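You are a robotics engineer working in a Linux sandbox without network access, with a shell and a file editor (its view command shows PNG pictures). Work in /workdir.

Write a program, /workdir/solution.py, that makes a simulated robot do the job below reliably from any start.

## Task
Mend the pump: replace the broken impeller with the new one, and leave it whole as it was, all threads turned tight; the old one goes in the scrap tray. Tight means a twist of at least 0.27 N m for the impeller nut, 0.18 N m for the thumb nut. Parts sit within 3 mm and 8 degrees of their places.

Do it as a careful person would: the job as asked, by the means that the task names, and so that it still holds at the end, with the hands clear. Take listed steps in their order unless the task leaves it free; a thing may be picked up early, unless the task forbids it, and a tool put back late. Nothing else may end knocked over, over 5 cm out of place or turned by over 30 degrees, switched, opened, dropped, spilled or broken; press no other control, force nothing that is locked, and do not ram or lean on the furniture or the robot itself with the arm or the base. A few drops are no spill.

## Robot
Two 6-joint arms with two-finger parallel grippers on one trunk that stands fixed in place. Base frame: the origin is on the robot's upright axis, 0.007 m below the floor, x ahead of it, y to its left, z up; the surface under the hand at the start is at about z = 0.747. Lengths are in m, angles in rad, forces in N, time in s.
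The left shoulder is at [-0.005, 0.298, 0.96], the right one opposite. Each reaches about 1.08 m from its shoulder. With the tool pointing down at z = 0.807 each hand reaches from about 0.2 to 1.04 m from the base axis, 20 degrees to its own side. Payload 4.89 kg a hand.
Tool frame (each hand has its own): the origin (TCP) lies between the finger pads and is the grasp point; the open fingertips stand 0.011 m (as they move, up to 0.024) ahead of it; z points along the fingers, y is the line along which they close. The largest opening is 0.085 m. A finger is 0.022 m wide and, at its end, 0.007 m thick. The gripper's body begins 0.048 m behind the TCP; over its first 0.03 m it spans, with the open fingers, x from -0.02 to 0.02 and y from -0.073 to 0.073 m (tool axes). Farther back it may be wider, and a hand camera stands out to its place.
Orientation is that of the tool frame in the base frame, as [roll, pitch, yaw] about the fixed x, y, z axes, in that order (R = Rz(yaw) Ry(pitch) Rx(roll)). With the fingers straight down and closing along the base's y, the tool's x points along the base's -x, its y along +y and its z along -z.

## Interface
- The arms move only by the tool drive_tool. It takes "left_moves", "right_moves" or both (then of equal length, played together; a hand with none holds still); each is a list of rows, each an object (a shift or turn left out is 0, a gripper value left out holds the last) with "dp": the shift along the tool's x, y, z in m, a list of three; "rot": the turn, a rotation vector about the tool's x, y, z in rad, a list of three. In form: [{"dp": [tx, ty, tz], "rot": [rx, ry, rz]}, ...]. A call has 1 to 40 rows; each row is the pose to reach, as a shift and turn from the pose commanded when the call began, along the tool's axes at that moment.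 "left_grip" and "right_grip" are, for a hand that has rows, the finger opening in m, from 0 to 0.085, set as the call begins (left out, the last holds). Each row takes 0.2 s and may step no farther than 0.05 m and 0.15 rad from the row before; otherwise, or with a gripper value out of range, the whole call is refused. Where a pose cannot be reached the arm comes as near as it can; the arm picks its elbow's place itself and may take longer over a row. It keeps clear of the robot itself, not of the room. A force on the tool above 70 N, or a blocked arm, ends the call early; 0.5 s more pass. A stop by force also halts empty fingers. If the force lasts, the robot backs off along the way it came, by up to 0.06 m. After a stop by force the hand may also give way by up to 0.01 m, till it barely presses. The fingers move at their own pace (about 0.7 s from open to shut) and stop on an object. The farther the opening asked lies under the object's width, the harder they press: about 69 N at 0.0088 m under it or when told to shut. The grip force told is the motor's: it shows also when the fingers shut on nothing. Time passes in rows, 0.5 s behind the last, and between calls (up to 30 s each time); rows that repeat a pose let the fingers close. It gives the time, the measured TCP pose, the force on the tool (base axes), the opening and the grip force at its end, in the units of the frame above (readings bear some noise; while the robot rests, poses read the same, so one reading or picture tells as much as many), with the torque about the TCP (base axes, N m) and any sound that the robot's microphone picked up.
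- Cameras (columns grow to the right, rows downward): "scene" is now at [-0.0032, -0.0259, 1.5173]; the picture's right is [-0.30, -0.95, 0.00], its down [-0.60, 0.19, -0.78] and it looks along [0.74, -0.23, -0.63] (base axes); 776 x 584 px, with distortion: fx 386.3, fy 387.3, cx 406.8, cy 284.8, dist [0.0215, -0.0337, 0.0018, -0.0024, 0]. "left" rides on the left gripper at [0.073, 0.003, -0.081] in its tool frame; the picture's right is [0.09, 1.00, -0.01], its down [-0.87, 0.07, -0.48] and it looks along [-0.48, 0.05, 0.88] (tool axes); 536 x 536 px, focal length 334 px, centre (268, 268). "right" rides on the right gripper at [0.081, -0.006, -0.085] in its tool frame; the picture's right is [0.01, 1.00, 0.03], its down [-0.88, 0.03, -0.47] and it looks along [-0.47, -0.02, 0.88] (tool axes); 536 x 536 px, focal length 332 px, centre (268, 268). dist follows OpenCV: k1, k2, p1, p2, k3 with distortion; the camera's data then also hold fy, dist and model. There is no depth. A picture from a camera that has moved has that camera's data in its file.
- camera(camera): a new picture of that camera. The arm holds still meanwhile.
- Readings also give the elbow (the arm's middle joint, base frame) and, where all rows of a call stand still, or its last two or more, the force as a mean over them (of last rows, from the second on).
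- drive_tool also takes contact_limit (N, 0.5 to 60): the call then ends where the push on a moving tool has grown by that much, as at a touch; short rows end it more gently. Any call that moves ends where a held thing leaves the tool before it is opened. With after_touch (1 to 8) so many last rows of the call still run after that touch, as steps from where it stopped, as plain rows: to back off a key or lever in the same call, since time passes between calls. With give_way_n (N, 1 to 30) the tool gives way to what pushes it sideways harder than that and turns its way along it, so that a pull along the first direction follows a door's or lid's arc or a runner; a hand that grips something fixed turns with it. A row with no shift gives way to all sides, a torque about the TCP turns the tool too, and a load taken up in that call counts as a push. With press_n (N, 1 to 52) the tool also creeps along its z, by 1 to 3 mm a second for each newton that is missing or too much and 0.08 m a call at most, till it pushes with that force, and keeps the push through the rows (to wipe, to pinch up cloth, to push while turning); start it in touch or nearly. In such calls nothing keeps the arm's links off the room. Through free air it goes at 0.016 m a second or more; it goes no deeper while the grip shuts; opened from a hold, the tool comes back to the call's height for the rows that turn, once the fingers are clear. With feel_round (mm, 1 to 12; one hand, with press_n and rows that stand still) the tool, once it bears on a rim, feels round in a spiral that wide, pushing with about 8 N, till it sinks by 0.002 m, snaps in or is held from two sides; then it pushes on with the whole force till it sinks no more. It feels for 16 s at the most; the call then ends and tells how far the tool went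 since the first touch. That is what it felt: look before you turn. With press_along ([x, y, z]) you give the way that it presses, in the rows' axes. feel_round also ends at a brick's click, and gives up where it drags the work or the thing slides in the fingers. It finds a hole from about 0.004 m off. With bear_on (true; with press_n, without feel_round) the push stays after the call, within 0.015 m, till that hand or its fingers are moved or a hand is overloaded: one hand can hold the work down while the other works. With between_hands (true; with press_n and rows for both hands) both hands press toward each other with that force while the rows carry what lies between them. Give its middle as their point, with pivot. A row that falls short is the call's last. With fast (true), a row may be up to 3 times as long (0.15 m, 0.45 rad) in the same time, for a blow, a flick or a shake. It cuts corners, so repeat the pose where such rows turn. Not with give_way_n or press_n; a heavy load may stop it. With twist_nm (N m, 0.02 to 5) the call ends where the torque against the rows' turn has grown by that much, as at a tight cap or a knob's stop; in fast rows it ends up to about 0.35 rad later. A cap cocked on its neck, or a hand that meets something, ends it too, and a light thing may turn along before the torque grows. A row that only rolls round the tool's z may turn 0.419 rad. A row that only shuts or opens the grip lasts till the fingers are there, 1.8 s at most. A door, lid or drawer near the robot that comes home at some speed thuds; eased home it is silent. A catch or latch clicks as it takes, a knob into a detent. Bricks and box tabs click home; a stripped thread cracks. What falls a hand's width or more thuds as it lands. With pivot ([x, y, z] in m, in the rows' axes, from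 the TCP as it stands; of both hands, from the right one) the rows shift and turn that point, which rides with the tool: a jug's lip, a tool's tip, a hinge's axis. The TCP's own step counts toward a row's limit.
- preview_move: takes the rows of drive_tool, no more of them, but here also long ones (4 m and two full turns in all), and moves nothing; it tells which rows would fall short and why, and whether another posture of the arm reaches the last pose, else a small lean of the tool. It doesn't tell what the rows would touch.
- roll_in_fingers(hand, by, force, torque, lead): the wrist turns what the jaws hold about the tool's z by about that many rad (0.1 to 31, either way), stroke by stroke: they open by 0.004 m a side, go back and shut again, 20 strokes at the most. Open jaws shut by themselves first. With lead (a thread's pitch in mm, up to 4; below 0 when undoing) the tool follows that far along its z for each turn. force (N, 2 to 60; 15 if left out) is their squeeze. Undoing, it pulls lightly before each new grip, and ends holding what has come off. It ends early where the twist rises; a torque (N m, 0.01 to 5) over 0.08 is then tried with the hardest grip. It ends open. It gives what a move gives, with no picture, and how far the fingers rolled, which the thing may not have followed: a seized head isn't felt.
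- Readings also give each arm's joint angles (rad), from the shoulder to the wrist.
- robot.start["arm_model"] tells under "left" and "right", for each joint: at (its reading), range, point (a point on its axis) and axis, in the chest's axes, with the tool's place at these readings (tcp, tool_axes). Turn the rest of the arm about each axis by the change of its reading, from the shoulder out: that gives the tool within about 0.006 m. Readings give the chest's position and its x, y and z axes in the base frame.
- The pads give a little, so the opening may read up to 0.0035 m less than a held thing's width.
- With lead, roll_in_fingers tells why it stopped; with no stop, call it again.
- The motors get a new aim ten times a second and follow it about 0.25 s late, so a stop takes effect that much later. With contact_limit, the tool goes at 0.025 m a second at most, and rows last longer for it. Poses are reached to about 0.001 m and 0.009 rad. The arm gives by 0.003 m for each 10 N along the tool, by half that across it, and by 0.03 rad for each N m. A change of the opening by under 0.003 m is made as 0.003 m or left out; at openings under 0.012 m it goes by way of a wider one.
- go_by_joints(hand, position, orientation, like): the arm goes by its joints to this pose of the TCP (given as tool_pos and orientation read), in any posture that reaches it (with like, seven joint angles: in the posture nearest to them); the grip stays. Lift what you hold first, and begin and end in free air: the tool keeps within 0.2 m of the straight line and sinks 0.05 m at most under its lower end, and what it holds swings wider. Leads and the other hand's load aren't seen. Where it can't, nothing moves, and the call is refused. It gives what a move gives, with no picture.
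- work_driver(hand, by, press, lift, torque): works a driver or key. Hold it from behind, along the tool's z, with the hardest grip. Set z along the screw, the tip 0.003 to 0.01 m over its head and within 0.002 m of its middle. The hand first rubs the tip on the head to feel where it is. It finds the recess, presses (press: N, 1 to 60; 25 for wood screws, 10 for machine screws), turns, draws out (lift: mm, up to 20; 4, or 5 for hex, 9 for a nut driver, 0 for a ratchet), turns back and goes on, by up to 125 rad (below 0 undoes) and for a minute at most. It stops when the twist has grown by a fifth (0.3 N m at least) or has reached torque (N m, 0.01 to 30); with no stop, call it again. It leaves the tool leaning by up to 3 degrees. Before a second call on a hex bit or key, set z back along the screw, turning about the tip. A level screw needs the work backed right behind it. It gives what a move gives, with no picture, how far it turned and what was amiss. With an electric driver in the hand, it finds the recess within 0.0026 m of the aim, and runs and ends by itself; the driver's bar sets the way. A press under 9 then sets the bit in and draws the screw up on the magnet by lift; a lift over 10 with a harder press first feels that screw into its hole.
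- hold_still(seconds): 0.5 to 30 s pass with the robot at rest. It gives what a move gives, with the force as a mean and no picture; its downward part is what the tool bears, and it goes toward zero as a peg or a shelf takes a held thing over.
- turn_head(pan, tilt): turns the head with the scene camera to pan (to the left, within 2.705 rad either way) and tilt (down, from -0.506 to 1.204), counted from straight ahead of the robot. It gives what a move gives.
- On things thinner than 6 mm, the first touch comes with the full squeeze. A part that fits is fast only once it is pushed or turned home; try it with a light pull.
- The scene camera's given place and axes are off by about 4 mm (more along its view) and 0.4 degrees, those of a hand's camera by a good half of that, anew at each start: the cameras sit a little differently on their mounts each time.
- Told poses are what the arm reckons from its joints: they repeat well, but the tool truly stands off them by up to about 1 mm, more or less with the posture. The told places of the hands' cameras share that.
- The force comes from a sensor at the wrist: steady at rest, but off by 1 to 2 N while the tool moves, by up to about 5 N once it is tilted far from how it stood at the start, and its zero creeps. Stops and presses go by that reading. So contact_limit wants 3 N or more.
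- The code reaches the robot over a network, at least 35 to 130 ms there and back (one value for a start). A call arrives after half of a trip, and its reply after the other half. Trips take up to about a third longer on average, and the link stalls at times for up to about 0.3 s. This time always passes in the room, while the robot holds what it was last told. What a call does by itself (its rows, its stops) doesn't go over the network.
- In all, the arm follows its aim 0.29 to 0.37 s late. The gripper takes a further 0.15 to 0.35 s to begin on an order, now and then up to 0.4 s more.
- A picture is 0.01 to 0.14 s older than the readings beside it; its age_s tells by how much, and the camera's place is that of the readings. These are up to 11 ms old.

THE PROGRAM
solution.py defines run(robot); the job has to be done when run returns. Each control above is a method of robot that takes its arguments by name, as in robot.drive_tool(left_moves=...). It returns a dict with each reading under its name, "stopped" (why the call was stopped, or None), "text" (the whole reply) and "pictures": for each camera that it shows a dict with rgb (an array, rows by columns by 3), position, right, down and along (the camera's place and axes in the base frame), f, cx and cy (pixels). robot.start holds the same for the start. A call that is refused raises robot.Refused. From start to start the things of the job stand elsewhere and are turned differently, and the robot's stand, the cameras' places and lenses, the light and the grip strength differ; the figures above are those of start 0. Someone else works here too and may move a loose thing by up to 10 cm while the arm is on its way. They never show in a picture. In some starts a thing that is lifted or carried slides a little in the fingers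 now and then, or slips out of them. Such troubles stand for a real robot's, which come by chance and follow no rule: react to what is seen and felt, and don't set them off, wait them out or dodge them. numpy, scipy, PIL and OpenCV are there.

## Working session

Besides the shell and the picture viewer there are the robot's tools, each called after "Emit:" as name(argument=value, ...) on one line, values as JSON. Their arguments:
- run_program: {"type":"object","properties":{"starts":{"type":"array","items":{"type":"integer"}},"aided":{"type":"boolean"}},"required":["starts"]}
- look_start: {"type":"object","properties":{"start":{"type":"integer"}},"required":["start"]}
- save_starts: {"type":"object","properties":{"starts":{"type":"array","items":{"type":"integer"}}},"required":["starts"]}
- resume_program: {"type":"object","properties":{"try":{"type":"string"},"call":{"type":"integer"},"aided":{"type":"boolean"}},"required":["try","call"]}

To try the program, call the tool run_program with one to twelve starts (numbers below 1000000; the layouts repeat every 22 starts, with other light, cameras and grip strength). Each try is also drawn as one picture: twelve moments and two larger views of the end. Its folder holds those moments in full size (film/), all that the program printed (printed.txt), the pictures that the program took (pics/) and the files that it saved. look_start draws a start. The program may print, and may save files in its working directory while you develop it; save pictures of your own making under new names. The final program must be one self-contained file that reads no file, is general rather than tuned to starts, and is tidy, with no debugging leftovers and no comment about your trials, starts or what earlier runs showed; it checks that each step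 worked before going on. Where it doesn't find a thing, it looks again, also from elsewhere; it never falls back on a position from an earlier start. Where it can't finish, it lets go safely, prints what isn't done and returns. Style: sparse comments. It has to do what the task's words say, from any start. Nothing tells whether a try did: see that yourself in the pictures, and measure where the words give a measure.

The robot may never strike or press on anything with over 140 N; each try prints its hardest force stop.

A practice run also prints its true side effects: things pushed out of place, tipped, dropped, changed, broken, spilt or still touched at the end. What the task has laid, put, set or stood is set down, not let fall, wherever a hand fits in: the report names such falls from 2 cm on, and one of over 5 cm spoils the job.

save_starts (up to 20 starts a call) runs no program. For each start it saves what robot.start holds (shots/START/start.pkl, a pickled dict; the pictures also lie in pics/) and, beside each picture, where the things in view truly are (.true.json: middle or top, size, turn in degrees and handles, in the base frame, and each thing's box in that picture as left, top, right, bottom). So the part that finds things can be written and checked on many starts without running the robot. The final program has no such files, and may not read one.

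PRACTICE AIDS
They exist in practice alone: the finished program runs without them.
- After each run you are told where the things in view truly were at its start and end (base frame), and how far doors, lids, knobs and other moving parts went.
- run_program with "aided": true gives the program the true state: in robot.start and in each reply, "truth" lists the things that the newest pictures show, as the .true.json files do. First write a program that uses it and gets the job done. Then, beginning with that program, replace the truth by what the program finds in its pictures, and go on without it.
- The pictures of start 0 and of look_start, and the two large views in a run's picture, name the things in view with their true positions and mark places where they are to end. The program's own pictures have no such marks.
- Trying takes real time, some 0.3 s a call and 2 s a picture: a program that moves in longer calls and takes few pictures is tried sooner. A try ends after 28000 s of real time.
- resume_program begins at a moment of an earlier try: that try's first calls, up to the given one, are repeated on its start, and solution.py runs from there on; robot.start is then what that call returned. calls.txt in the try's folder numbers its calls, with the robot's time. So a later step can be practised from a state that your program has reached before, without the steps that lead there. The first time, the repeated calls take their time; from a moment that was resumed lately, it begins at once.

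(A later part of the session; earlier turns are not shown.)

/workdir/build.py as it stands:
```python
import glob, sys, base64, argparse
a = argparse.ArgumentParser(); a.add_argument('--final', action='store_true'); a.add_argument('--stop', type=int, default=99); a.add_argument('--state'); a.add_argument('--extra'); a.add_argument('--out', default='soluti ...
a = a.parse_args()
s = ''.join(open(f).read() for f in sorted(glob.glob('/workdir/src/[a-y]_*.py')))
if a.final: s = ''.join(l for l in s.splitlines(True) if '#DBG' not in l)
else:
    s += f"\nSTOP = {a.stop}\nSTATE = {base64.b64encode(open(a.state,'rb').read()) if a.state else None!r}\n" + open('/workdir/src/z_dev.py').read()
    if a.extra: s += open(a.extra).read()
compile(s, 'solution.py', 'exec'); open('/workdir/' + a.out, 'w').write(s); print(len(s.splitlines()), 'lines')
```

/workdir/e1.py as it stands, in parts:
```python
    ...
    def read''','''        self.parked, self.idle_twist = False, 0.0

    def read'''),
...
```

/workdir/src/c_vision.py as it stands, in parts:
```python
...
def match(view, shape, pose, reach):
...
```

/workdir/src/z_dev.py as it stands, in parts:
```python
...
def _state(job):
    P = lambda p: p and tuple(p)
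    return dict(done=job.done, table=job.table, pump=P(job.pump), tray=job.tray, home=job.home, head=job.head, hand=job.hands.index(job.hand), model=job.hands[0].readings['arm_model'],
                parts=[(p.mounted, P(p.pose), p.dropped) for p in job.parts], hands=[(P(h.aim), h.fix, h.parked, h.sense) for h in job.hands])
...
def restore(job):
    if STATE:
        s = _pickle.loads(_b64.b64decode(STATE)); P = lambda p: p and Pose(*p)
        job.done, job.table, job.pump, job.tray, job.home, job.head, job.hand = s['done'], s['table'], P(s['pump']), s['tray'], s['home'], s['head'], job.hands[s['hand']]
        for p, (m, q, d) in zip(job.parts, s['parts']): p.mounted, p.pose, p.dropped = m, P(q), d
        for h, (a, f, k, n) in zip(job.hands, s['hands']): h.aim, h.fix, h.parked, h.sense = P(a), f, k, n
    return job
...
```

Emit:
run_program(starts=[2,21,0,25,26,27,28,29], aided=true)

```text
start 2: the program crashed; ended at 39 s after 27 calls; force stops 0; side effects: none; picture: runs/019_start2/film.png
truly, at the start (base frame, m): spare sump pump middle [0.743, 0.101, 0.809], turned -86.0 degrees; new impeller middle [0.79, -0.145, 0.742], turned 96.0 degrees; intake cover middle [0.733, 0.1, 0.867], turned -86.0 degrees; thumb nut middle [0.729, 0.161, 0.875], turned -86.0 degrees; thumb nut middle [0.737, 0.04, 0.875], turned -86.0 degrees; scrap top [0.773, 0.405, 0.735], turned -108.0 degrees
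truly, at the end (base frame, m): spare sump pump middle [0.743, 0.101, 0.809], turned -86.0 degrees; new impeller middle [0.79, -0.145, 0.742], turned 96.0 degrees; intake cover middle [0.733, 0.1, 0.867], turned -86.0 degrees; impeller nut middle [0.733, 0.1, 0.881], turned -86.0 degrees; thumb nut middle [0.729, 0.161, 0.875], turned -86.0 degrees; thumb nut middle [0.737, 0.04, 0.875], turned -86.0 degrees; scrap top [0.773, 0.405, 0.735], turned -108.0 degrees; scrap tray middle [0.773, 0.405, 0.744], turned -108.0 degrees; sump pump leaflet middle [1.001, -0.13, 0.854], turned -75.0 degrees
Traceback (most recent call last):
  File "solution.py", line 1346, in run
    try: _run(_Spy(robot))
         ~~~~^^^^^^^^^^^^^
  File "solution.py", line 1285, in run
    if checkpoint(job, steps): return  #DBG
       ~~~~~~~~~~^^^^^^^^^^^^
  File "solution.py", line 1322, in checkpoint
    _pickle.dump(dict(_state(job), call=_N['call']), open(f'state{job.done}.pkl', 'wb'))
    ~~~~~~~~~~~~^^^^^^^^^^^^^^^^^^^^^^^^^^^^^^^^^^^^^^^^^^^^^^^^^^^^^^^^^^^^^^^^^^^^^^^^
_pickle.PicklingError: Can't pickle <class '<run_path>.Pose'>: import of module '<run_path>' failed

start 21: the program crashed; ended at 81 s after 51 calls; force stops 0; side effects: none; picture: runs/019_start21/film.png
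truly, at the start (base frame, m): spare sump pump middle [0.858, 0.023, 0.809], turned -88.0 degrees; new impeller middle [0.891, -0.199, 0.741], turned -117.0 degrees; intake cover middle [0.848, 0.022, 0.868], turned -88.0 degrees; thumb nut middle [0.846, 0.084, 0.877], turned 96.0 degrees; thumb nut middle [0.851, -0.04, 0.877], turned 160.0 degrees; scrap top [0.883, 0.32, 0.734], turned -84.0 degrees
truly, at the end (base frame, m): spare sump pump middle [0.797, 0.045, 0.809], turned -88.0 degrees; new impeller middle [0.891, -0.199, 0.741], turned -117.0 degrees; intake cover middle [0.788, 0.045, 0.868], turned -87.0 degrees; impeller nut middle [0.787, 0.044, 0.883], turned -88.0 degrees; thumb nut middle [0.785, 0.106, 0.877], turned 96.0 degrees; thumb nut middle [0.79, -0.018, 0.877], turned 160.0 degrees; broken impeller middle [0.787, 0.044, 0.863], turned -88.0 degrees; scrap tray middle [0.883, 0.32, 0.743], turned -84.0 degrees; sump pump leaflet middle [1.136, -0.211, 0.854], turned -79.0 degrees
Traceback (most recent call last):
  File "solution.py", line 1346, in run
    try: _run(_Spy(robot))
         ~~~~^^^^^^^^^^^^^
  File "solution.py", line 1285, in run
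    if checkpoint(job, steps): return  #DBG
       ~~~~~~~~~~^^^^^^^^^^^^
  File "solution.py", line 1322, in checkpoint
    _pickle.dump(dict(_state(job), call=_N['call']), open(f'state{job.done}.pkl', 'wb'))
    ~~~~~~~~~~~~^^^^^^^^^^^^^^^^^^^^^^^^^^^^^^^^^^^^^^^^^^^^^^^^^^^^^^^^^^^^^^^^^^^^^^^^
_pickle.PicklingError: Can't pickle <class '<run_path>.Pose'>: import of module '<run_path>' failed

start 0: the program crashed; ended at 33 s after 27 calls; force stops 0; side effects: none; picture: runs/019_start0/film.png
truly, at the start (base frame, m): spare sump pump middle [0.795, -0.295, 0.826], turned -104.0 degrees; new impeller middle [0.74, -0.519, 0.758], turned -9.0 degrees; intake cover middle [0.785, -0.293, 0.886], turned -104.0 degrees; impeller nut middle [0.785, -0.293, 0.9], turned -104.0 degrees; thumb nut middle [0.8, -0.233, 0.896], turned 110.0 degrees; thumb nut middle [0.77, -0.353, 0.894], turned -104.0 degrees; scrap top [0.921, -0.007, 0.751], turned -109.0 degrees
truly, at the end (base frame, m): spare sump pump middle [0.795, -0.295, 0.826], turned -104.0 degrees; new impeller middle [0.74, -0.519, 0.758], turned -9.0 degrees; intake cover middle [0.785, -0.293, 0.886], turned -104.0 degrees; impeller nut middle [0.785, -0.293, 0.9], turned -104.0 degrees; thumb nut middle [0.8, -0.233, 0.896], turned 110.0 degrees; thumb nut middle [0.77, -0.353, 0.894], turned -104.0 degrees; scrap top [0.921, -0.007, 0.751], turned -109.0 degrees; scrap tray middle [0.921, -0.007, 0.759], turned -109.0 degrees; sump pump leaflet middle [0.965, -0.644, 0.878], turned -99.0 degrees
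Traceback (most recent call last):
  File "solution.py", line 1346, in run
    try: _run(_Spy(robot))
         ~~~~^^^^^^^^^^^^^
  File "solution.py", line 1285, in run
    if checkpoint(job, steps): return  #DBG
       ~~~~~~~~~~^^^^^^^^^^^^
  File "solution.py", line 1322, in checkpoint
    _pickle.dump(dict(_state(job), call=_N['call']), open(f'state{job.done}.pkl', 'wb'))
    ~~~~~~~~~~~~^^^^^^^^^^^^^^^^^^^^^^^^^^^^^^^^^^^^^^^^^^^^^^^^^^^^^^^^^^^^^^^^^^^^^^^^
_pickle.PicklingError: Can't pickle <class '<run_path>.Pose'>: import of module '<run_path>' failed

start 25: the program crashed; ended at 78 s after 54 calls; force stops 0; side effects: none; picture: runs/019_start25/film.png
truly, at the start (base frame, m): spare sump pump middle [0.824, -0.017, 0.809], turned -88.0 degrees; new impeller middle [0.874, -0.232, 0.744], turned 106.0 degrees; intake cover middle [0.815, -0.017, 0.866], turned -88.0 degrees; thumb nut middle [0.812, 0.042, 0.875], turned -153.0 degrees; thumb nut middle [0.817, -0.077, 0.874], turned -88.0 degrees; scrap top [0.859, 0.27, 0.738], turned -94.0 degrees
truly, at the end (base frame, m): spare sump pump middle [0.784, -0.018, 0.809], turned -87.0 degrees; new impeller middle [0.874, -0.232, 0.744], turned 106.0 degrees; intake cover middle [0.774, -0.019, 0.866], turned -88.0 degrees; impeller nut middle [0.774, -0.019, 0.88], turned -87.0 degrees; thumb nut middle [0.771, 0.04, 0.875], turned -152.0 degrees; thumb nut middle [0.777, -0.078, 0.874], turned -88.0 degrees; scrap top [0.859, 0.27, 0.738], turned -94.0 degrees; scrap tray middle [0.859, 0.27, 0.747], turned -94.0 degrees; sump pump leaflet middle [1.12, -0.27, 0.862], turned -82.0 degrees
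Traceback (most recent call last):
  File "solution.py", line 1346, in run
    try: _run(_Spy(robot))
         ~~~~^^^^^^^^^^^^^
  File "solution.py", line 1285, in run
    if checkpoint(job, steps): return  #DBG
       ~~~~~~~~~~^^^^^^^^^^^^
  File "solution.py", line 1322, in checkpoint
    _pickle.dump(dict(_state(job), call=_N['call']), open(f'state{job.done}.pkl', 'wb'))
    ~~~~~~~~~~~~^^^^^^^^^^^^^^^^^^^^^^^^^^^^^^^^^^^^^^^^^^^^^^^^^^^^^^^^^^^^^^^^^^^^^^^^
_pickle.PicklingError: Can't pickle <class '<run_path>.Pose'>: import of module '<run_path>' failed

start 26: the program crashed; ended at 39 s after 27 calls; force stops 0; side effects: none; picture: runs/019_start26/film.png
truly, at the start (base frame, m): spare sump pump middle [0.72, -0.238, 0.812], turned -102.0 degrees; new impeller middle [0.71, -0.455, 0.749], turned 166.0 degrees; intake cover middle [0.711, -0.236, 0.867], turned -102.0 degrees; thumb nut middle [0.723, -0.18, 0.876], turned -169.0 degrees; thumb nut middle [0.699, -0.292, 0.875], turned -102.0 degrees; scrap top [0.825, -0.015, 0.742], turned -133.0 degrees; scrap tray middle [0.825, -0.015, 0.751], turned -133.0 degrees
truly, at the end (base frame, m): spare sump pump middle [0.72, -0.238, 0.812], turned -102.0 degrees; new impeller middle [0.71, -0.455, 0.749], turned 166.0 degrees; intake cover middle [0.711, -0.236, 0.867], turned -102.0 degrees; impeller nut middle [0.711, -0.236, 0.881], turned 48.0 degrees; thumb nut middle [0.723, -0.18, 0.876], turned -169.0 degrees; thumb nut middle [0.699, -0.292, 0.875], turned -102.0 degrees; scrap top [0.825, -0.015, 0.742], turned -133.0 degrees; scrap tray middle [0.825, -0.015, 0.751], turned -133.0 degrees; sump pump leaflet middle [0.935, -0.551, 0.867], turned -116.0 degrees
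Traceback (most recent call last):
  File "solution.py", line 1346, in run
    try: _run(_Spy(robot))
         ~~~~^^^^^^^^^^^^^
  File "solution.py", line 1285, in run
    if checkpoint(job, steps): return  #DBG
       ~~~~~~~~~~^^^^^^^^^^^^
  File "solution.py", line 1322, in checkpoint
    _pickle.dump(dict(_state(job), call=_N['call']), open(f'state{job.done}.pkl', 'wb'))
    ~~~~~~~~~~~~^^^^^^^^^^^^^^^^^^^^^^^^^^^^^^^^^^^^^^^^^^^^^^^^^^^^^^^^^^^^^^^^^^^^^^^^
_pickle.PicklingError: Can't pickle <class '<run_path>.Pose'>: import of module '<run_path>' failed

start 27: the program crashed; ended at 40 s after 27 calls; force stops 0; side effects: none; picture: runs/019_start27/film.png
truly, at the start (base frame, m): spare sump pump middle [0.779, -0.019, 0.817], turned -88.0 degrees; new impeller middle [0.787, -0.249, 0.753], turned 6.0 degrees; intake cover middle [0.769, -0.019, 0.874], turned -88.0 degrees; thumb nut middle [0.767, 0.04, 0.882], turned 151.0 degrees; thumb nut middle [0.771, -0.078, 0.882], turned -88.0 degrees; scrap top [0.813, 0.284, 0.746], turned -106.0 degrees; scrap tray middle [0.813, 0.284, 0.755], turned -106.0 degrees
truly, at the end (base frame, m): spare sump pump middle [0.779, -0.019, 0.817], turned -88.0 degrees; new impeller middle [0.787, -0.249, 0.753], turned 6.0 degrees; intake cover middle [0.769, -0.019, 0.874], turned -88.0 degrees; impeller nut middle [0.769, -0.019, 0.888], turned 23.0 degrees; thumb nut middle [0.767, 0.04, 0.882], turned 151.0 degrees; thumb nut middle [0.771, -0.078, 0.882], turned -88.0 degrees; scrap top [0.813, 0.284, 0.746], turned -106.0 degrees; scrap tray middle [0.813, 0.284, 0.755], turned -106.0 degrees; sump pump leaflet middle [1.037, -0.304, 0.866], turned -84.0 degrees
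Traceback (most recent call last):
  File "solution.py", line 1346, in run
    try: _run(_Spy(robot))
         ~~~~^^^^^^^^^^^^^
  File "solution.py", line 1285, in run
    if checkpoint(job, steps): return  #DBG
       ~~~~~~~~~~^^^^^^^^^^^^
  File "solution.py", line 1322, in checkpoint
    _pickle.dump(dict(_state(job), call=_N['call']), open(f'state{job.done}.pkl', 'wb'))
    ~~~~~~~~~~~~^^^^^^^^^^^^^^^^^^^^^^^^^^^^^^^^^^^^^^^^^^^^^^^^^^^^^^^^^^^^^^^^^^^^^^^^
_pickle.PicklingError: Can't pickle <class '<run_path>.Pose'>: import of module '<run_path>' failed

start 28: the program crashed; ended at 36 s after 27 calls; force stops 0; side effects: none; picture: runs/019_start28/film.png
truly, at the start (base frame, m): spare sump pump middle [0.759, -0.121, 0.819], turned -100.0 degrees; new impeller middle [0.719, -0.348, 0.756], turned -6.0 degrees; intake cover middle [0.75, -0.12, 0.875], turned -100.0 degrees; thumb nut middle [0.761, -0.063, 0.884], turned 95.0 degrees; thumb nut middle [0.74, -0.176, 0.884], turned 120.0 degrees; scrap top [0.844, 0.173, 0.75], turned -93.0 degrees; sump pump leaflet middle [0.911, -0.403, 0.877], turned -102.0 degrees; scrap tray middle [0.844, 0.173, 0.759], turned -93.0 degrees
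truly, at the end (base frame, m): spare sump pump middle [0.759, -0.121, 0.819], turned -100.0 degrees; new impeller middle [0.719, -0.348, 0.756], turned -6.0 degrees; intake cover middle [0.75, -0.12, 0.875], turned -100.0 degrees; impeller nut middle [0.75, -0.12, 0.888], turned -100.0 degrees; thumb nut middle [0.761, -0.063, 0.884], turned 95.0 degrees; thumb nut middle [0.74, -0.176, 0.884], turned 120.0 degrees; scrap top [0.844, 0.173, 0.75], turned -93.0 degrees; sump pump leaflet middle [0.911, -0.403, 0.877], turned -102.0 degrees; scrap tray middle [0.844, 0.173, 0.759], turned -93.0 degrees
Traceback (most recent call last):
  File "solution.py", line 1346, in run
    try: _run(_Spy(robot))
         ~~~~^^^^^^^^^^^^^
  File "solution.py", line 1285, in run
    if checkpoint(job, steps): return  #DBG
       ~~~~~~~~~~^^^^^^^^^^^^
  File "solution.py", line 1322, in checkpoint
    _pickle.dump(dict(_state(job), call=_N['call']), open(f'state{job.done}.pkl', 'wb'))
    ~~~~~~~~~~~~^^^^^^^^^^^^^^^^^^^^^^^^^^^^^^^^^^^^^^^^^^^^^^^^^^^^^^^^^^^^^^^^^^^^^^^^
_pickle.PicklingError: Can't pickle <class '<run_path>.Pose'>: import of module '<run_path>' failed

start 29: the program crashed; ended at 40 s after 27 calls; force stops 0; side effects: none; picture: runs/019_start29/film.png
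truly, at the start (base frame, m): spare sump pump middle [0.786, -0.183, 0.809], turned -100.0 degrees; new impeller middle [0.746, -0.41, 0.743], turned -6.0 degrees; intake cover middle [0.776, -0.182, 0.867], turned -100.0 degrees; thumb nut middle [0.787, -0.122, 0.876], turned 133.0 degrees; thumb nut middle [0.766, -0.241, 0.877], turned 8.0 degrees; scrap top [0.863, 0.076, 0.737], turned -120.0 degrees
truly, at the end (base frame, m): spare sump pump middle [0.786, -0.183, 0.809], turned -100.0 degrees; new impeller middle [0.746, -0.41, 0.743], turned -6.0 degrees; intake cover middle [0.776, -0.182, 0.867], turned -100.0 degrees; impeller nut middle [0.776, -0.182, 0.881], turned -100.0 degrees; thumb nut middle [0.787, -0.122, 0.876], turned 133.0 degrees; thumb nut middle [0.766, -0.241, 0.877], turned 8.0 degrees; scrap top [0.863, 0.076, 0.737], turned -120.0 degrees; scrap tray middle [0.863, 0.076, 0.746], turned -120.0 degrees; sump pump leaflet middle [0.957, -0.447, 0.862], turned -94.0 degrees
Traceback (most recent call last):
  File "solution.py", line 1346, in run
    try: _run(_Spy(robot))
         ~~~~^^^^^^^^^^^^^
  File "solution.py", line 1285, in run
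    if checkpoint(job, steps): return  #DBG
       ~~~~~~~~~~^^^^^^^^^^^^
  File "solution.py", line 1322, in checkpoint
    _pickle.dump(dict(_state(job), call=_N['call']), open(f'state{job.done}.pkl', 'wb'))
    ~~~~~~~~~~~~^^^^^^^^^^^^^^^^^^^^^^^^^^^^^^^^^^^^^^^^^^^^^^^^^^^^^^^^^^^^^^^^^^^^^^^^
_pickle.PicklingError: Can't pickle <class '<run_path>.Pose'>: import of module '<run_path>' failed
```

```bash
cd /workdir && sed -i "s/home=job.home/home=P(job.home)/; s/s\['tray'\], s\['home'\]/s['tray'], P(s['home'])/" src/z_dev.py && python3 build.py && python3 -m pyflakes solution.py 2>&1 | head
```

```text
1348 lines
python3.13: No module named pyflakes
```

Emit:
run_program(starts=[2,21,0,25], aided=true)

```text
start 2: the program ran to its end; ended at 1275 s after 783 calls; force stops 0; side effects: none; picture: runs/020_start2/film.png
truly, at the start (base frame, m): spare sump pump middle [0.743, 0.101, 0.809], turned -86.0 degrees; new impeller middle [0.79, -0.145, 0.742], turned 96.0 degrees; intake cover middle [0.733, 0.1, 0.867], turned -86.0 degrees; thumb nut middle [0.729, 0.161, 0.875], turned -86.0 degrees; thumb nut middle [0.737, 0.04, 0.875], turned -86.0 degrees; scrap top [0.773, 0.405, 0.735], turned -108.0 degrees
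truly, at the end (base frame, m): spare sump pump middle [0.743, 0.101, 0.809], turned -87.0 degrees; new impeller middle [0.733, 0.101, 0.862], turned -50.0 degrees; intake cover middle [0.733, 0.101, 0.867], turned -86.0 degrees; impeller nut middle [0.733, 0.101, 0.881], turned -159.0 degrees; thumb nut middle [0.73, 0.162, 0.875], turned 150.0 degrees; thumb nut middle [0.737, 0.04, 0.875], turned -149.0 degrees; broken impeller middle [0.775, 0.405, 0.746], turned -12.0 degrees; scrap top [0.773, 0.405, 0.735], turned -108.0 degrees
Hitch: the impeller nut does not get tight.
Hitch: the impeller nut does not get tight.
Hitch: the impeller nut does not get tight.
Hitch: the fingers missed the thumb nut.
The pump is mended.

start 21: the program ran to its end; ended at 1159 s after 650 calls; force stops 0; side effects: none; picture: runs/020_start21/film.png
truly, at the start (base frame, m): spare sump pump middle [0.858, 0.023, 0.809], turned -88.0 degrees; new impeller middle [0.891, -0.199, 0.741], turned -117.0 degrees; intake cover middle [0.848, 0.022, 0.868], turned -88.0 degrees; thumb nut middle [0.846, 0.084, 0.877], turned 96.0 degrees; thumb nut middle [0.851, -0.04, 0.877], turned 160.0 degrees; scrap top [0.883, 0.32, 0.734], turned -84.0 degrees
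truly, at the end (base frame, m): spare sump pump middle [0.859, 0.022, 0.809], turned -89.0 degrees; intake cover middle [0.85, 0.022, 0.868], turned -89.0 degrees; impeller nut middle [0.849, 0.022, 0.883], turned -98.0 degrees; thumb nut middle [0.848, 0.084, 0.877], turned -65.0 degrees; thumb nut middle [0.85, -0.04, 0.877], turned 16.0 degrees; broken impeller middle [0.885, 0.319, 0.745], turned -14.0 degrees; scrap top [0.883, 0.32, 0.734], turned -84.0 degrees
The pump is mended.

start 0: the program ran to its end; ended at 1078 s after 671 calls; force stops 0; side effects: none; picture: runs/020_start0/film.png
truly, at the start (base frame, m): spare sump pump middle [0.795, -0.295, 0.826], turned -104.0 degrees; new impeller middle [0.74, -0.519, 0.758], turned -9.0 degrees; intake cover middle [0.785, -0.293, 0.886], turned -104.0 degrees; impeller nut middle [0.785, -0.293, 0.9], turned -104.0 degrees; thumb nut middle [0.8, -0.233, 0.896], turned 110.0 degrees; thumb nut middle [0.77, -0.353, 0.894], turned -104.0 degrees; scrap top [0.921, -0.007, 0.751], turned -109.0 degrees
truly, at the end (base frame, m): spare sump pump middle [0.794, -0.295, 0.826], turned -104.0 degrees; intake cover middle [0.784, -0.292, 0.886], turned -103.0 degrees; thumb nut middle [0.799, -0.232, 0.894], turned 65.0 degrees; thumb nut middle [0.77, -0.353, 0.894], turned 97.0 degrees; broken impeller middle [0.922, -0.007, 0.762], turned -46.0 degrees; scrap top [0.921, -0.007, 0.751], turned -109.0 degrees
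Hitch: the thumb nut slipped out of the fingers.
The pump is mended.

start 25: the program ran to its end; ended at 1122 s after 660 calls; force stops 0; side effects: none; picture: runs/020_start25/film.png
truly, at the start (base frame, m): spare sump pump middle [0.824, -0.017, 0.809], turned -88.0 degrees; new impeller middle [0.874, -0.232, 0.744], turned 106.0 degrees; intake cover middle [0.815, -0.017, 0.866], turned -88.0 degrees; thumb nut middle [0.812, 0.042, 0.875], turned -153.0 degrees; thumb nut middle [0.817, -0.077, 0.874], turned -88.0 degrees; scrap top [0.859, 0.27, 0.738], turned -94.0 degrees
truly, at the end (base frame, m): spare sump pump middle [0.822, -0.019, 0.809], turned -87.0 degrees; intake cover middle [0.813, -0.02, 0.866], turned -87.0 degrees; thumb nut middle [0.81, 0.04, 0.874], turned 13.0 degrees; thumb nut middle [0.816, -0.079, 0.874], turned 68.0 degrees; broken impeller middle [0.859, 0.27, 0.748], turned -50.0 degrees; scrap top [0.859, 0.27, 0.738], turned -94.0 degrees
Hitch: the fingers missed the cover.
The pump is mended.
```

```bash
cd /workdir; cat > sm.py <<'E'
import sys,re,glob
for pat in sys.argv[1:]:
  for d in sorted(glob.glob('/workdir/runs/'+pat)):
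    L=open(d+'/log.txt').read().split('\n'); out=[]; call=0; minq=[1,1,1,1]; held=0
    for l in L:
        m=re.match(r'(\d+) \d+s',l)
        if m: call=int(m[1])
        w=l.split()
        if l.startswith('# sunk'): out.append('%.1f'%float(w[2]))
        elif l.startswith('# seated'): out.append('s%.1f'%float(w[2]))
        elif l.startswith('# twists'): out.append('T'+','.join('%.0f'%(100*x) for x in eval(w[2])[1:]))
        elif l.startswith('# HITCH'): out.append(f'<{call} {" ".join(w[2:])}>')
        elif l.startswith('# ==='): out.append(f'|{w[3]}@{w[-2]}')
        elif l.startswith('# pump'): minq[0]=min(minq[0],float(w[w.index('q')+1]))
        elif l.startswith('# seat '): minq[1]=min(minq[1],float(w[w.index('q')+1])); minq[2]=min(minq[2],float(w[-1]))
        elif l.startswith('# held'): minq[3]=min(minq[3],float(w[-1]))
        elif 'crack' in l or 'thud' in l: out.append(f'({call} {l.strip()[:40]})')
    print(d.split('/')[-1],'minq',minq,' '.join(out))
E
python3 sm.py '020_*'; grep -B14 -A12 'HITCH' runs/020_start0/log.txt | cut -c1-200;  grep -B9 -A8 'HITCH' runs/020_start25/log.txt | cut -c1-180
```

```text
020_start0 minq [0.715, 0.316, 0.061, 0.485] |1@27 |2@80 |3@138 |4@157 |5@217 |6@237 |7@282 10.9 s0.2 |8@328 10.6 s0.1 |9@363 2.2 T63,58 |10@432 -0.3 -0.9 11.3 s2.6 |11@466 0.7 1.0 0.6 3.6 T35,33 |12@548 (568 > heard: thud) <568 the thumb nut slipped out of the fingers> 3.4 T30,40,46 |13@668 |14@668
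020_start2 minq [0.433, 0.755, 0.913, 0.711] |1@27 |2@82 |3@141 |4@164 |5@214 |6@234 |7@260 10.5 s0.2 |8@320 11.7 s-0.0 |9@361 5.2 T17,13,17,17,17,18,21,17,18,20 <426 the impeller nut does not get tight> T18,23,21,21,20,23,24,24,22,26 <461 the impeller nut does not get tight> T27,30,26,25,29,30,28,28,28,29 <502 the impeller nut does not get tight> T41,31,33,36,39,33,37,33,55,54 |10@543 11.7 s0.2 |11@570 <576 the fingers missed the thumb nut> 3.8 T24,20,24,18,18,18,22,24,22,22 |12@667 3.7 T2,12,14,17,20,25,28,17,21,25 |13@748 |14@781
020_start21 minq [0.571, 0.528, 0.878, 0.485] |1@50 |2@101 |3@157 |4@177 |5@230 |6@250 |7@274 11.0 s-0.3 |8@336 10.8 s0.0 |9@374 5.1 T48,54 |10@437 11.1 s0.0 |11@466 0.1 -1.2 0.2 -0.0 4.2 T37,34 |12@548 0.8 -0.1 0.5 0.9 4.3 T34,40 |13@626 |14@648
020_start25 minq [0.744, 0.762, 0.876, 0.776] |1@51 |2@104 |3@166 |4@189 |5@242 |6@265 |7@307 11.2 s-0.1 |8@347 10.6 s0.0 |9@383 5.3 T40,50,50 |10@446 <455 the fingers missed the cover> 11.3 s0.7 |11@484 3.9 T6,20,22,26,22,28,34 |12@556 0.2 -0.9 -0.0 3.7 T27,32,37 |13@638 |14@658
558 1344s t=893.2 pick.roll_to.work r p=[0.5032,-0.3092,0.7835] e=[1,-2,0] z=[2,1] roll=-0.84 F=[-0.3,-0.4,0.3] Tz=-0.01 g=0.0349 gf=0.1
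559 1345s t=894.6 pick.clasp.go r p=[0.5024,-0.309,0.7933] e=[-7,-2,-8] z=[1,2] roll=-0.83 F=[-0.2,-0.7,0.3] Tz=0.0 g=0.0396 gf=0.1
560 1346s t=895.5 clasp.settle.go r p=[0.5037,-0.3083,0.7945] e=[6,5,4] z=[1,2] roll=-0.83 F=[-0.7,-0.5,0.1] Tz=-0.01 g=0.0396 gf=0.1
561 1347s t=896.3 clasp.settle.go r p=[0.5033,-0.3093,0.7944] e=[2,-5,3] z=[0,-7] roll=-0.84 F=[-0.5,-0.3,0.3] Tz=-0.01 g=0.0396 gf=0.1
562 1347s t=897.1 clasp.settle.go r p=[0.5029,-0.3088,0.794] e=[-2,0,-1] z=[2,1] roll=-0.83 F=[-0.6,-0.8,0.5] Tz=-0.01 g=0.0396 gf=0.0
563 1348s t=898.8 pick.clasp.go r p=[0.5028,-0.3088,0.7785] e=[-3,0,-6] z=[2,1] roll=-0.83 F=[0.0,-0.7,0.6] Tz=0.01 g=0.0396 gf=0.1
564 1350s t=900.8 clasp.grip.work r p=[0.5028,-0.3087,0.7787] e=[-2,1,-1] z=[1,0] roll=-0.84 F=[-0.9,-0.8,0.6] Tz=-0.01 g=0.0256 gf=41.5
565 1352s t=902.2 fetch.pick.go r p=[0.5031,-0.3087,0.7991] e=[1,1,3] z=[1,0] roll=-0.84 F=[-0.3,-1.0,0.1] Tz=-0.02 g=0.0256 gf=40.9
# view 566 right
# held thumb nut [-0.088,-0.000,32.5] seen [0.533,0.119,-0.001] 0.000 q 0.926
567 1354s t=903.8 inspect_pump.travel.go r p=[0.5029,-0.3089,0.9582] e=[-1,-1,1] z=[1,0] roll=-0.84 F=[-0.5,-0.7,0.1] Tz=-0.01 g=0.0256 gf=40.7
568 1357s t=905.9 inspect_pump.travel.go r p=[0.7425,-0.3494,0.9605] e=[0,0,0] z=[-6,-2] roll=0.23 F=[-0.8,-0.6,0.1] Tz=-0.01 g=0.0188 gf=0.0
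      > heard: thud
      > stopped in row 9 (right hand): the held thing left the tool; the commanded pose is now the measured one
# HITCH the thumb nut slipped out of the fingers
570 1359s t=908.4 inspect_pump.travel.go r p=[0.7696,-0.3532,0.9612] e=[-6,2,0] z=[0,-1] roll=-0.23 F=[-0.6,-0.2,0.4] Tz=0.0 g=0.0456 gf=0.0
# view 571 right
572 1361s t=910.7 inspect_pump.roll_to.work r p=[0.77,-0.3534,0.9608] e=[1,-1,-4] z=[-2,1] roll=2.91 F=[-0.6,-0.7,0.2] Tz=-0.01 g=0.0456 gf=0.0
# view 573 right
# pump [784.8,-292.4,746.2] -13.2 moved [0.205,0.221,0.000] q 0.715 [[0.360,0.419],[-0.147,-0.110]]
# seat thumb nut rise 2.50 q 0.316 col 0.061
574 1368s t=916.9 look_at.travel.go r p=[0.7402,-0.358,0.9532] e=[3,-3,4] z=[196,-86] roll=0.33 F=[-0.1,-0.6,0.2] Tz=0.0 g=0.0456 gf=0.0
575 1370s t=919.2 look_at.travel.go r p=[0.7285,-0.3595,0.9499] e=[6,-1,3] z=[247,166] roll=-0.77 F=[-0.2,-0.3,0.2] Tz=0.0 g=0.0456 gf=0.1
576 1371s t=920.6 look_at.travel.go r p=[0.7276,-0.3591,0.822] e=[-3,3,5] z=[246,167] roll=-0.77 F=[-0.3,-0.4,0.9] Tz=0.01 g=0.0456 gf=0.2
# view 577 right
#   cand thumb nut [692.3,-340.8,746.2] q 0.817 col 1.000
#   cand thumb nut [754.7,-336.0,746.2] q 0.373 col 0.000
#   cand cover [635.1,-191.6,733.5] q 0.777 col 0.991
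#   cand cover [750.9,-7.27,733.5] q 0.318 col 0.915
#   cand cover [635.1,-191.6,733.5] q 0.777 col 0.991
450 1144s t=750.6 pick.clasp.go r p=[0.6353,-0.192,0.8131] e=[2,-4,1] z=[-3,2] roll=0.18 F=[-0.9,0.3,-0.6] Tz=0.01 g=0.0541 gf=0.0
451 1145s t=751.5 clasp.settle.go r p=[0.6354,-0.192,0.8132] e=[3,-4,2] z=[-2,2] roll=0.18 F=[-0.8,0.1,-0.5] Tz=0.02 g=0.0541 gf=0.1
452 1146s t=752.4 clasp.settle.go r p=[0.6354,-0.1919,0.8134] e=[3,-3,4] z=[9,-7] roll=0.19 F=[-0.3,0.5,-0.6] Tz=0.01 g=0.0541 gf=0.1
453 1146s t=753.3 clasp.settle.go r p=[0.6341,-0.1911,0.8123] e=[-10,5,-7] z=[-2,2] roll=0.19 F=[0.2,0.3,-0.8] Tz=0.02 g=0.0541 gf=0.1
454 1148s t=755.3 pick.clasp.go r p=[0.635,-0.1922,0.7918] e=[-1,-6,1] z=[-2,2] roll=0.18 F=[-0.4,0.3,-0.3] Tz=0.0 g=0.0541 gf=0.0
455 1149s t=756.6 clasp.grip.work r p=[0.635,-0.1922,0.7918] e=[0,-3,0] z=[-2,2] roll=0.18 F=[-0.2,0.4,-0.5] Tz=0.0 g=0.0331 gf=0.1
# HITCH the fingers missed the cover
456 1150s t=757.9 let_go.withdraw.go r p=[0.6347,-0.1921,0.8214] e=[-3,-2,-4] z=[-2,2] roll=0.18 F=[-0.4,-0.1,-0.9] Tz=-0.01 g=0.0331 gf=0.0
457 1151s t=759.4 look_at.travel.go r p=[0.6352,-0.1909,0.8445] e=[1,7,1] z=[4,1] roll=0.16 F=[-0.8,-0.4,-0.5] Tz=0.01 g=0.0621 gf=0.0
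# view 458 right
#   cand cover [574.7,-193.1,733.5] q 0.876 col 0.843
#   cand cover [750.4,-4.37,733.5] q 0.255 col 0.664
#   cand cover [611.9,-200.5,733.5] q 0.326 col 0.630
459 1154s t=761.5 look_at.travel.go r p=[0.5746,-0.1931,0.8441] e=[-1,0,-3] z=[7,1] roll=0.17 F=[0.1,0.1,-0.8] Tz=0.0 g=0.0621 gf=0.0
# view 460 right
```

```bash
cd /workdir && awk '/=== DONE 9/{f=1} f' runs/020_start2/log.txt | grep '^# \(pump\|bear\|twists\|left\|seek\)\|nip_up.work\|run_down.stroke' | sed 's/moved.*q/q/; s/^\([0-9]*\) [0-9]*s t=[0-9.]* [a-z_]*\./\1 /' | cut -c1-130 | head -64
```

```text
# pump [731.9,100.9,731.0] 6.32 q 0.851 [[0.240,0.057],[-0.199,-0.106]]
# left 4.58
393 stroke.work l p=[0.7313,0.1009,0.9059] e=[-1,-4,1] z=[2,2] roll=2.90 F=[0.5,0.2,-0.5] Tz=0.0 g=0.0243 gf=49.7
# left 3.28
397 stroke.work l p=[0.7313,0.1008,0.9045] e=[0,0,0] z=[0,0] roll=2.90 F=[0.5,0.4,-0.1] Tz=-0.02 g=0.024 gf=45.6
# left 2.48
401 stroke.work l p=[0.7314,0.1006,0.9038] e=[1,-2,1] z=[2,-2] roll=2.90 F=[1.3,0.7,-0.2] Tz=-0.01 g=0.0227 gf=42.7
# left 0.976
405 stroke.work l p=[0.7316,0.1006,0.9024] e=[2,0,2] z=[-2,0] roll=2.90 F=[0.5,0.1,0.0] Tz=-0.03 g=0.0243 gf=48.8
# left 0.276
409 stroke.work l p=[0.7315,0.1004,0.9019] e=[-1,-2,0] z=[0,-2] roll=1.06 F=[0.3,0.3,-0.1] Tz=0.03 g=0.0237 gf=43.4
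414 nip_up.work l p=[0.7315,0.1003,0.9023] e=[0,-1,3] z=[-1,2] roll=-1.72 F=[0.5,0.1,-0.4] Tz=-0.04 g=0.0243 gf=81.5
# bear [-5.10,2.10,27.3] [0.070,0.260,-0.010]
416 nip_up.work l p=[0.7313,0.1006,0.8989] e=[-2,2,137] z=[6,-4] roll=-0.51 F=[-4.2,2.3,27.4] Tz=0.14 g=0.0227 gf=69.5
417 nip_up.work l p=[0.7314,0.1006,0.8989] e=[-1,2,137] z=[6,-5] roll=-0.44 F=[-5.1,2.3,28.0] Tz=0.1 g=0.0227 gf=69.8
418 nip_up.work l p=[0.7314,0.1006,0.8989] e=[-1,2,137] z=[6,-5] roll=-0.37 F=[-5.7,3.2,27.4] Tz=0.14 g=0.0227 gf=69.2
419 nip_up.work l p=[0.7314,0.1007,0.8989] e=[-1,3,137] z=[5,-5] roll=-0.30 F=[-5.3,1.6,27.7] Tz=0.14 g=0.0227 gf=69.3
420 nip_up.work l p=[0.7315,0.1007,0.8989] e=[0,3,137] z=[5,-4] roll=-0.23 F=[-5.9,1.7,27.7] Tz=0.14 g=0.0227 gf=69.5
421 nip_up.work l p=[0.7316,0.1007,0.8989] e=[1,3,137] z=[5,-2] roll=-0.16 F=[-5.6,3.1,28.0] Tz=0.15 g=0.0227 gf=69.4
422 nip_up.work l p=[0.7317,0.1007,0.8988] e=[2,3,136] z=[7,-3] roll=-0.09 F=[-6.1,2.3,27.6] Tz=0.18 g=0.0227 gf=69.2
423 nip_up.work l p=[0.732,0.1007,0.899] e=[5,3,138] z=[7,-1] roll=-0.02 F=[-5.6,2.5,27.2] Tz=0.14 g=0.0227 gf=69.5
424 nip_up.work l p=[0.732,0.1008,0.899] e=[5,4,138] z=[7,-2] roll=0.05 F=[-2.7,1.8,27.5] Tz=0.15 g=0.0227 gf=69.5
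425 nip_up.work l p=[0.732,0.1008,0.899] e=[5,4,138] z=[8,-4] roll=0.12 F=[-3.0,2.9,27.7] Tz=0.17 g=0.0227 gf=68.8
# twists [0.000,0.169,0.129,0.169,0.169,0.169,0.179,0.209,0.169,0.179,0.199] -0.029 [2.60,0.400,0.900]
# pump [733.5,105.2,731.0] -13.1 q 0.886 [[0.088,0.104],[-0.122,-0.146]]
# bear [-3.70,2.20,26.9] [0.110,0.220,-0.050]
# left -3.32
444 stroke.work l p=[0.7341,0.1059,0.899] e=[2,6,0] z=[2,3] roll=-2.26 F=[0.2,0.5,0.8] Tz=-0.11 g=0.0243 gf=48.6
449 nip_up.work l p=[0.7342,0.1063,0.8993] e=[1,6,2] z=[4,4] roll=-1.38 F=[-0.6,0.3,-0.3] Tz=-0.06 g=0.0227 gf=75.6
# bear [-7.20,3.20,32.8] [0.090,0.290,-0.040]
451 nip_up.work l p=[0.7351,0.1067,0.8992] e=[10,10,170] z=[14,-3] roll=-0.17 F=[-4.7,3.2,32.3] Tz=0.17 g=0.0227 gf=75.0
452 nip_up.work l p=[0.7351,0.1067,0.8991] e=[10,10,169] z=[16,-3] roll=-0.10 F=[-4.5,3.1,33.2] Tz=0.22 g=0.0224 gf=75.2
453 nip_up.work l p=[0.7352,0.1068,0.8991] e=[11,11,169] z=[12,-2] roll=-0.03 F=[-4.3,3.0,32.7] Tz=0.2 g=0.0224 gf=74.8
454 nip_up.work l p=[0.7352,0.1068,0.8991] e=[11,11,169] z=[14,-4] roll=0.04 F=[-3.9,3.0,32.2] Tz=0.2 g=0.0224 gf=75.0
455 nip_up.work l p=[0.7353,0.1068,0.8991] e=[12,11,169] z=[13,-5] roll=0.11 F=[-4.1,2.4,32.5] Tz=0.19 g=0.0224 gf=75.7
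456 nip_up.work l p=[0.7353,0.1069,0.8991] e=[12,12,169] z=[13,-6] roll=0.18 F=[-4.4,3.3,31.8] Tz=0.22 g=0.0224 gf=74.9
457 nip_up.work l p=[0.7354,0.1069,0.8991] e=[13,12,169] z=[13,-6] roll=0.26 F=[-3.7,3.0,31.9] Tz=0.23 g=0.0224 gf=74.7
458 nip_up.work l p=[0.7354,0.107,0.8991] e=[13,13,169] z=[13,-6] roll=0.32 F=[-4.2,2.6,32.3] Tz=0.23 g=0.0224 gf=75.1
459 nip_up.work l p=[0.7355,0.107,0.8991] e=[14,13,169] z=[14,-8] roll=0.39 F=[-4.3,2.6,32.5] Tz=0.21 g=0.0224 gf=75.0
460 nip_up.work l p=[0.7361,0.1067,0.8988] e=[20,10,166] z=[11,-5] roll=0.46 F=[-0.9,2.4,31.9] Tz=0.25 g=0.0224 gf=74.8
# twists [0.000,0.178,0.228,0.208,0.208,0.198,0.228,0.238,0.238,0.218,0.258] -0.008 [2.40,-0.100,-0.200]
# pump [736.9,109.5,731.0] -5.75 q 0.874 [[0.128,0.034],[-0.190,-0.083]]
# bear [-1.90,0.700,27.2] [-0.080,0.200,0.020]
# left -3.22
481 stroke.work l p=[0.7368,0.109,0.8991] e=[1,-3,11] z=[2,1] roll=2.90 F=[-0.2,0.0,2.8] Tz=0.12 g=0.0227 gf=39.1
# left -2.72
485 stroke.work l p=[0.7362,0.1092,0.8992] e=[-3,2,0] z=[2,6] roll=-2.50 F=[1.2,0.0,0.1] Tz=-0.13 g=0.0227 gf=39.7
490 nip_up.work l p=[0.7361,0.1098,0.899] e=[-2,6,-3] z=[4,8] roll=-1.50 F=[0.8,0.1,-0.1] Tz=-0.02 g=0.024 gf=79.5
# bear [-5.50,1.80,31.3] [0.100,0.240,0.160]
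492 nip_up.work l p=[0.7381,0.1098,0.8986] e=[18,6,161] z=[17,0] roll=-0.29 F=[0.4,0.6,30.2] Tz=0.25 g=0.0237 gf=77.2
493 nip_up.work l p=[0.7381,0.1098,0.8985] e=[18,6,160] z=[16,3] roll=-0.22 F=[0.2,3.1,30.8] Tz=0.28 g=0.0237 gf=77.1
494 nip_up.work l p=[0.7382,0.11,0.8985] e=[19,8,160] z=[13,5] roll=-0.15 F=[-1.8,3.1,30.3] Tz=0.24 g=0.0237 gf=76.9
495 nip_up.work l p=[0.7382,0.1102,0.8985] e=[19,10,160] z=[17,3] roll=-0.08 F=[-0.8,2.4,30.3] Tz=0.23 g=0.0237 gf=76.8
496 nip_up.work l p=[0.7382,0.1103,0.8985] e=[19,11,160] z=[17,3] roll=-0.01 F=[0.2,3.0,30.6] Tz=0.27 g=0.0237 gf=77.0
497 nip_up.work l p=[0.7383,0.1104,0.8986] e=[20,12,161] z=[18,3] roll=0.06 F=[3.2,2.0,30.1] Tz=0.28 g=0.0237 gf=76.7
498 nip_up.work l p=[0.7384,0.1104,0.8986] e=[21,12,161] z=[20,1] roll=0.13 F=[3.5,2.3,29.6] Tz=0.26 g=0.0237 gf=76.3
499 nip_up.work l p=[0.7385,0.1105,0.8985] e=[22,13,160] z=[17,3] roll=0.20 F=[2.2,3.1,29.7] Tz=0.26 g=0.0237 gf=76.4
500 nip_up.work l p=[0.7387,0.1103,0.8985] e=[24,11,160] z=[15,6] roll=0.27 F=[2.6,3.2,30.0] Tz=0.26 g=0.0237 gf=75.9
501 nip_up.work l p=[0.7388,0.1104,0.8985] e=[25,12,160] z=[16,6] roll=0.34 F=[2.4,2.9,30.3] Tz=0.27 g=0.0237 gf=76.7
# twists [0.000,0.272,0.302,0.262,0.252,0.292,0.302,0.282,0.282,0.282,0.292] -0.022 [2.20,0.200,1.000]
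# pump [740.3,113.3,731.0] 67.7 q 0.867 [[0.177,0.007],[-0.148,-0.060]]
# bear [-3.50,1.50,25.8] [0.090,0.170,0.090]
# left -3.22
519 stroke.work l p=[0.7408,0.1129,0.8991] e=[0,-3,0] z=[1,-2] roll=2.90 F=[1.5,-0.1,0.6] Tz=0.02 g=0.0227 gf=34.6
```

```bash
cd /workdir && cat > t5.py <<'E'
import sys,re,glob
for d in sorted(glob.glob('/workdir/runs/'+sys.argv[1])):
    print(d[-12:]); prev=None; gaps={}; step=0
    for l in open(d+'/log.txt'):
        if l.startswith('# ==='): step=int(l.split()[3])
        m=re.match(r'(\d+) \S+ \S+ (\S+) . p=(\S+) e=(\S+) z=\S+ roll=(\S+) F=(\S+) Tz=(\S+) g=(\S+) gf=(\S+)',l)
        if not m: continue
        cur=dict(c=m[1],z=eval(m[3])[2]*1e3,F=eval(m[6]),g=float(m[8])*1e3,gf=float(m[9]))
        if 'shift' in m[2] and cur['F'][2]>8: print('  step',step+1,m[1],'dz %.1f gap %.1f>%.1f gf %.0f'%(cur['z']-prev['z'],prev['g'],cur['g'],cur['gf']),cur['F'])
        if cur['gf']>10 and step+1 in (2,5,10) and ('stroke' in m[2] or 'regrip.grip' in m[2]): gaps.setdefault(step+1,[]).append(('g' if 'grip.' in m[2] else '')+'%.1f'%cur['g'])
        prev=cur
    for k,v in gaps.items(): print('  ',k,*v[:16])
E
python3 t5.py '020*'; cat x1.py | head -40; grep '^# X' runs/016_start2/log.txt | cut -c1-160 | head -30
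```

```text
s/020_start0
  step 2 36 dz 0.0 gap 26.0>26.0 gf 68 [-4.6, -0.7, 21.3]
  step 3 92 dz 0.0 gap 24.4>24.4 gf 67 [-3.0, 0.0, 19.4]
  step 5 171 dz 0.0 gap 23.9>23.7 gf 66 [-6.1, 2.0, 31.3]
  step 10 423 dz -0.1 gap 24.4>24.4 gf 67 [-1.5, -5.5, 32.0]
  step 12 539 dz -0.1 gap 24.8>24.4 gf 66 [-3.8, -0.9, 18.8]
  step 13 658 dz 0.0 gap 24.4>24.4 gf 67 [-4.8, -2.1, 19.6]
   2 26.0 g24.4 24.4 g25.6 25.6 g25.6 25.6 g24.8 24.8 g26.0 26.0
   5 23.7 g24.8 24.8 g24.8 24.8 g23.7 23.7 g24.8 24.8 g24.4 23.9 g24.4 24.4
   10 23.2 g24.8 24.8 g24.4 24.4 g23.9 23.9 g25.2 25.2 g23.7 23.7 g24.8 24.8 g24.4
s/020_start2
  step 2 36 dz -0.1 gap 25.6>25.6 gf 82 [-3.9, 1.2, 20.1]
  step 3 93 dz 0.0 gap 25.3>25.3 gf 81 [-3.3, 2.1, 20.2]
  step 5 175 dz -0.1 gap 24.3>24.3 gf 82 [-6.2, 2.9, 32.3]
  step 10 415 dz -3.1 gap 24.3>22.7 gf 70 [-5.1, 2.1, 27.3]
  step 10 438 dz -3.9 gap 24.3>24.3 gf 48 [-3.7, 2.2, 26.9]
  step 10 450 dz -0.1 gap 22.7>22.7 gf 76 [-7.2, 3.2, 32.8]
  step 10 475 dz -2.5 gap 23.2>22.7 gf 37 [-1.9, 0.7, 27.2]
  step 10 491 dz -0.5 gap 24.0>24.0 gf 79 [-5.5, 1.8, 31.3]
  step 10 513 dz -4.1 gap 24.3>24.3 gf 47 [-3.5, 1.5, 25.8]
  step 10 525 dz 0.0 gap 22.7>22.7 gf 81 [-6.0, 3.1, 32.9]
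  step 12 643 dz -0.6 gap 24.0>23.7 gf 78 [-5.1, 1.9, 20.2]
  step 13 731 dz -0.3 gap 25.3>25.3 gf 82 [-3.3, 1.6, 18.8]
   2 25.6 g24.3 23.7 g25.3 25.3 g25.3 24.8 g24.3 23.7 g25.3 25.3 g24.8 24.8
   5 24.3 g22.7 22.7 g24.3 24.3 g23.7 22.7 g24.3 24.3 g24.0 24.0
   10 22.7 g24.3 24.3 g24.0 24.0 g22.7 22.7 g24.3 24.3 g24.0 23.7 g24.3 g24.3 24.3 g23.7 g23.2
/020_start21
  step 2 59 dz 0.0 gap 25.7>25.7 gf 74 [-4.2, 4.9, 20.8]
  step 3 115 dz 0.0 gap 25.1>25.1 gf 74 [-2.0, -2.1, 19.1]
  step 5 188 dz 0.0 gap 24.8>24.8 gf 74 [-4.7, 2.0, 31.0]
  step 10 428 dz 0.0 gap 24.3>24.3 gf 74 [-3.8, 1.7, 31.4]
  step 12 539 dz 0.0 gap 24.8>24.8 gf 74 [-4.8, 2.3, 20.4]
  step 13 617 dz 0.0 gap 25.1>25.1 gf 74 [-1.7, -0.2, 17.5]
   2 25.7 g24.0 24.0 g25.7 25.7 g25.1 25.1 g24.8 24.8 g25.9 25.9
   5 24.8 g23.2 23.2 g24.8 24.8 g24.3 24.3 g24.0 24.0 g24.8 24.8
   10 24.8 g24.0 24.0 g24.3 24.3 g24.8 24.8 g23.2 23.2 g24.8 24.8 g24.3
/020_start25
  step 2 60 dz 0.0 gap 24.4>24.4 gf 60 [-2.3, -0.4, 17.6]
  step 3 118 dz 0.0 gap 23.7>23.7 gf 58 [-3.1, -0.8, 18.0]
  step 5 203 dz 0.0 gap 23.2>23.2 gf 58 [-7.4, -3.6, 30.0]
  step 10 436 dz 0.0 gap 22.1>22.1 gf 58 [-5.9, -2.0, 30.3]
  step 12 542 dz -0.2 gap 23.9>23.9 gf 59 [-2.9, 0.3, 16.1]
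  step 13 627 dz -0.1 gap 23.2>23.2 gf 58 [-3.1, -3.0, 17.9]
   2 24.4 g24.4 24.4 g23.2 23.2 g24.8 24.8 g23.9 23.9 g23.9 23.9
   5 22.8 g23.2 23.2 g23.7 23.7 g22.1 22.1 g23.7 23.7 g23.2 23.2
   10 22.8 g23.9 23.9 g22.3 22.3 g23.7 23.7 g23.7 23.7 g22.8 22.3 g22.1

def _run(robot):
    job = Job(robot); job.survey(); h = job.hand
    neck = job.pump.world([0, 0, PUMP_TOP])
    job.travel(h, neck + 0.05 * UP, facing(0), 0.06)
    z0 = h.read('ft_force')[2]
    job.clasp(h, job.cover, job.pump.carrying(Pose(job.cover.seat)), facing(0))
    h.grip(0); p = h.aim.pos
    out = []
    for dz in (0, -0.010):
        h.work(p + dz * UP); T = []
        for a in (.08, .08, .08, -.08, -.08, -.08):
            h.work(h.aim.pos, a, pace=0.05); T.append(float(h.read('ft_torque')[2]))
        out.append((round(h.read('ft_force')[2] - z0, 1), T))
    h.work(p); h.work(p + 0.012 * UP); w = h.read('ft_force')[2] - z0; h.work(p)
    print('grip', h.read('grasp_force'), 'weight', round(w, 1), out)
    job.withdraw(h)
```

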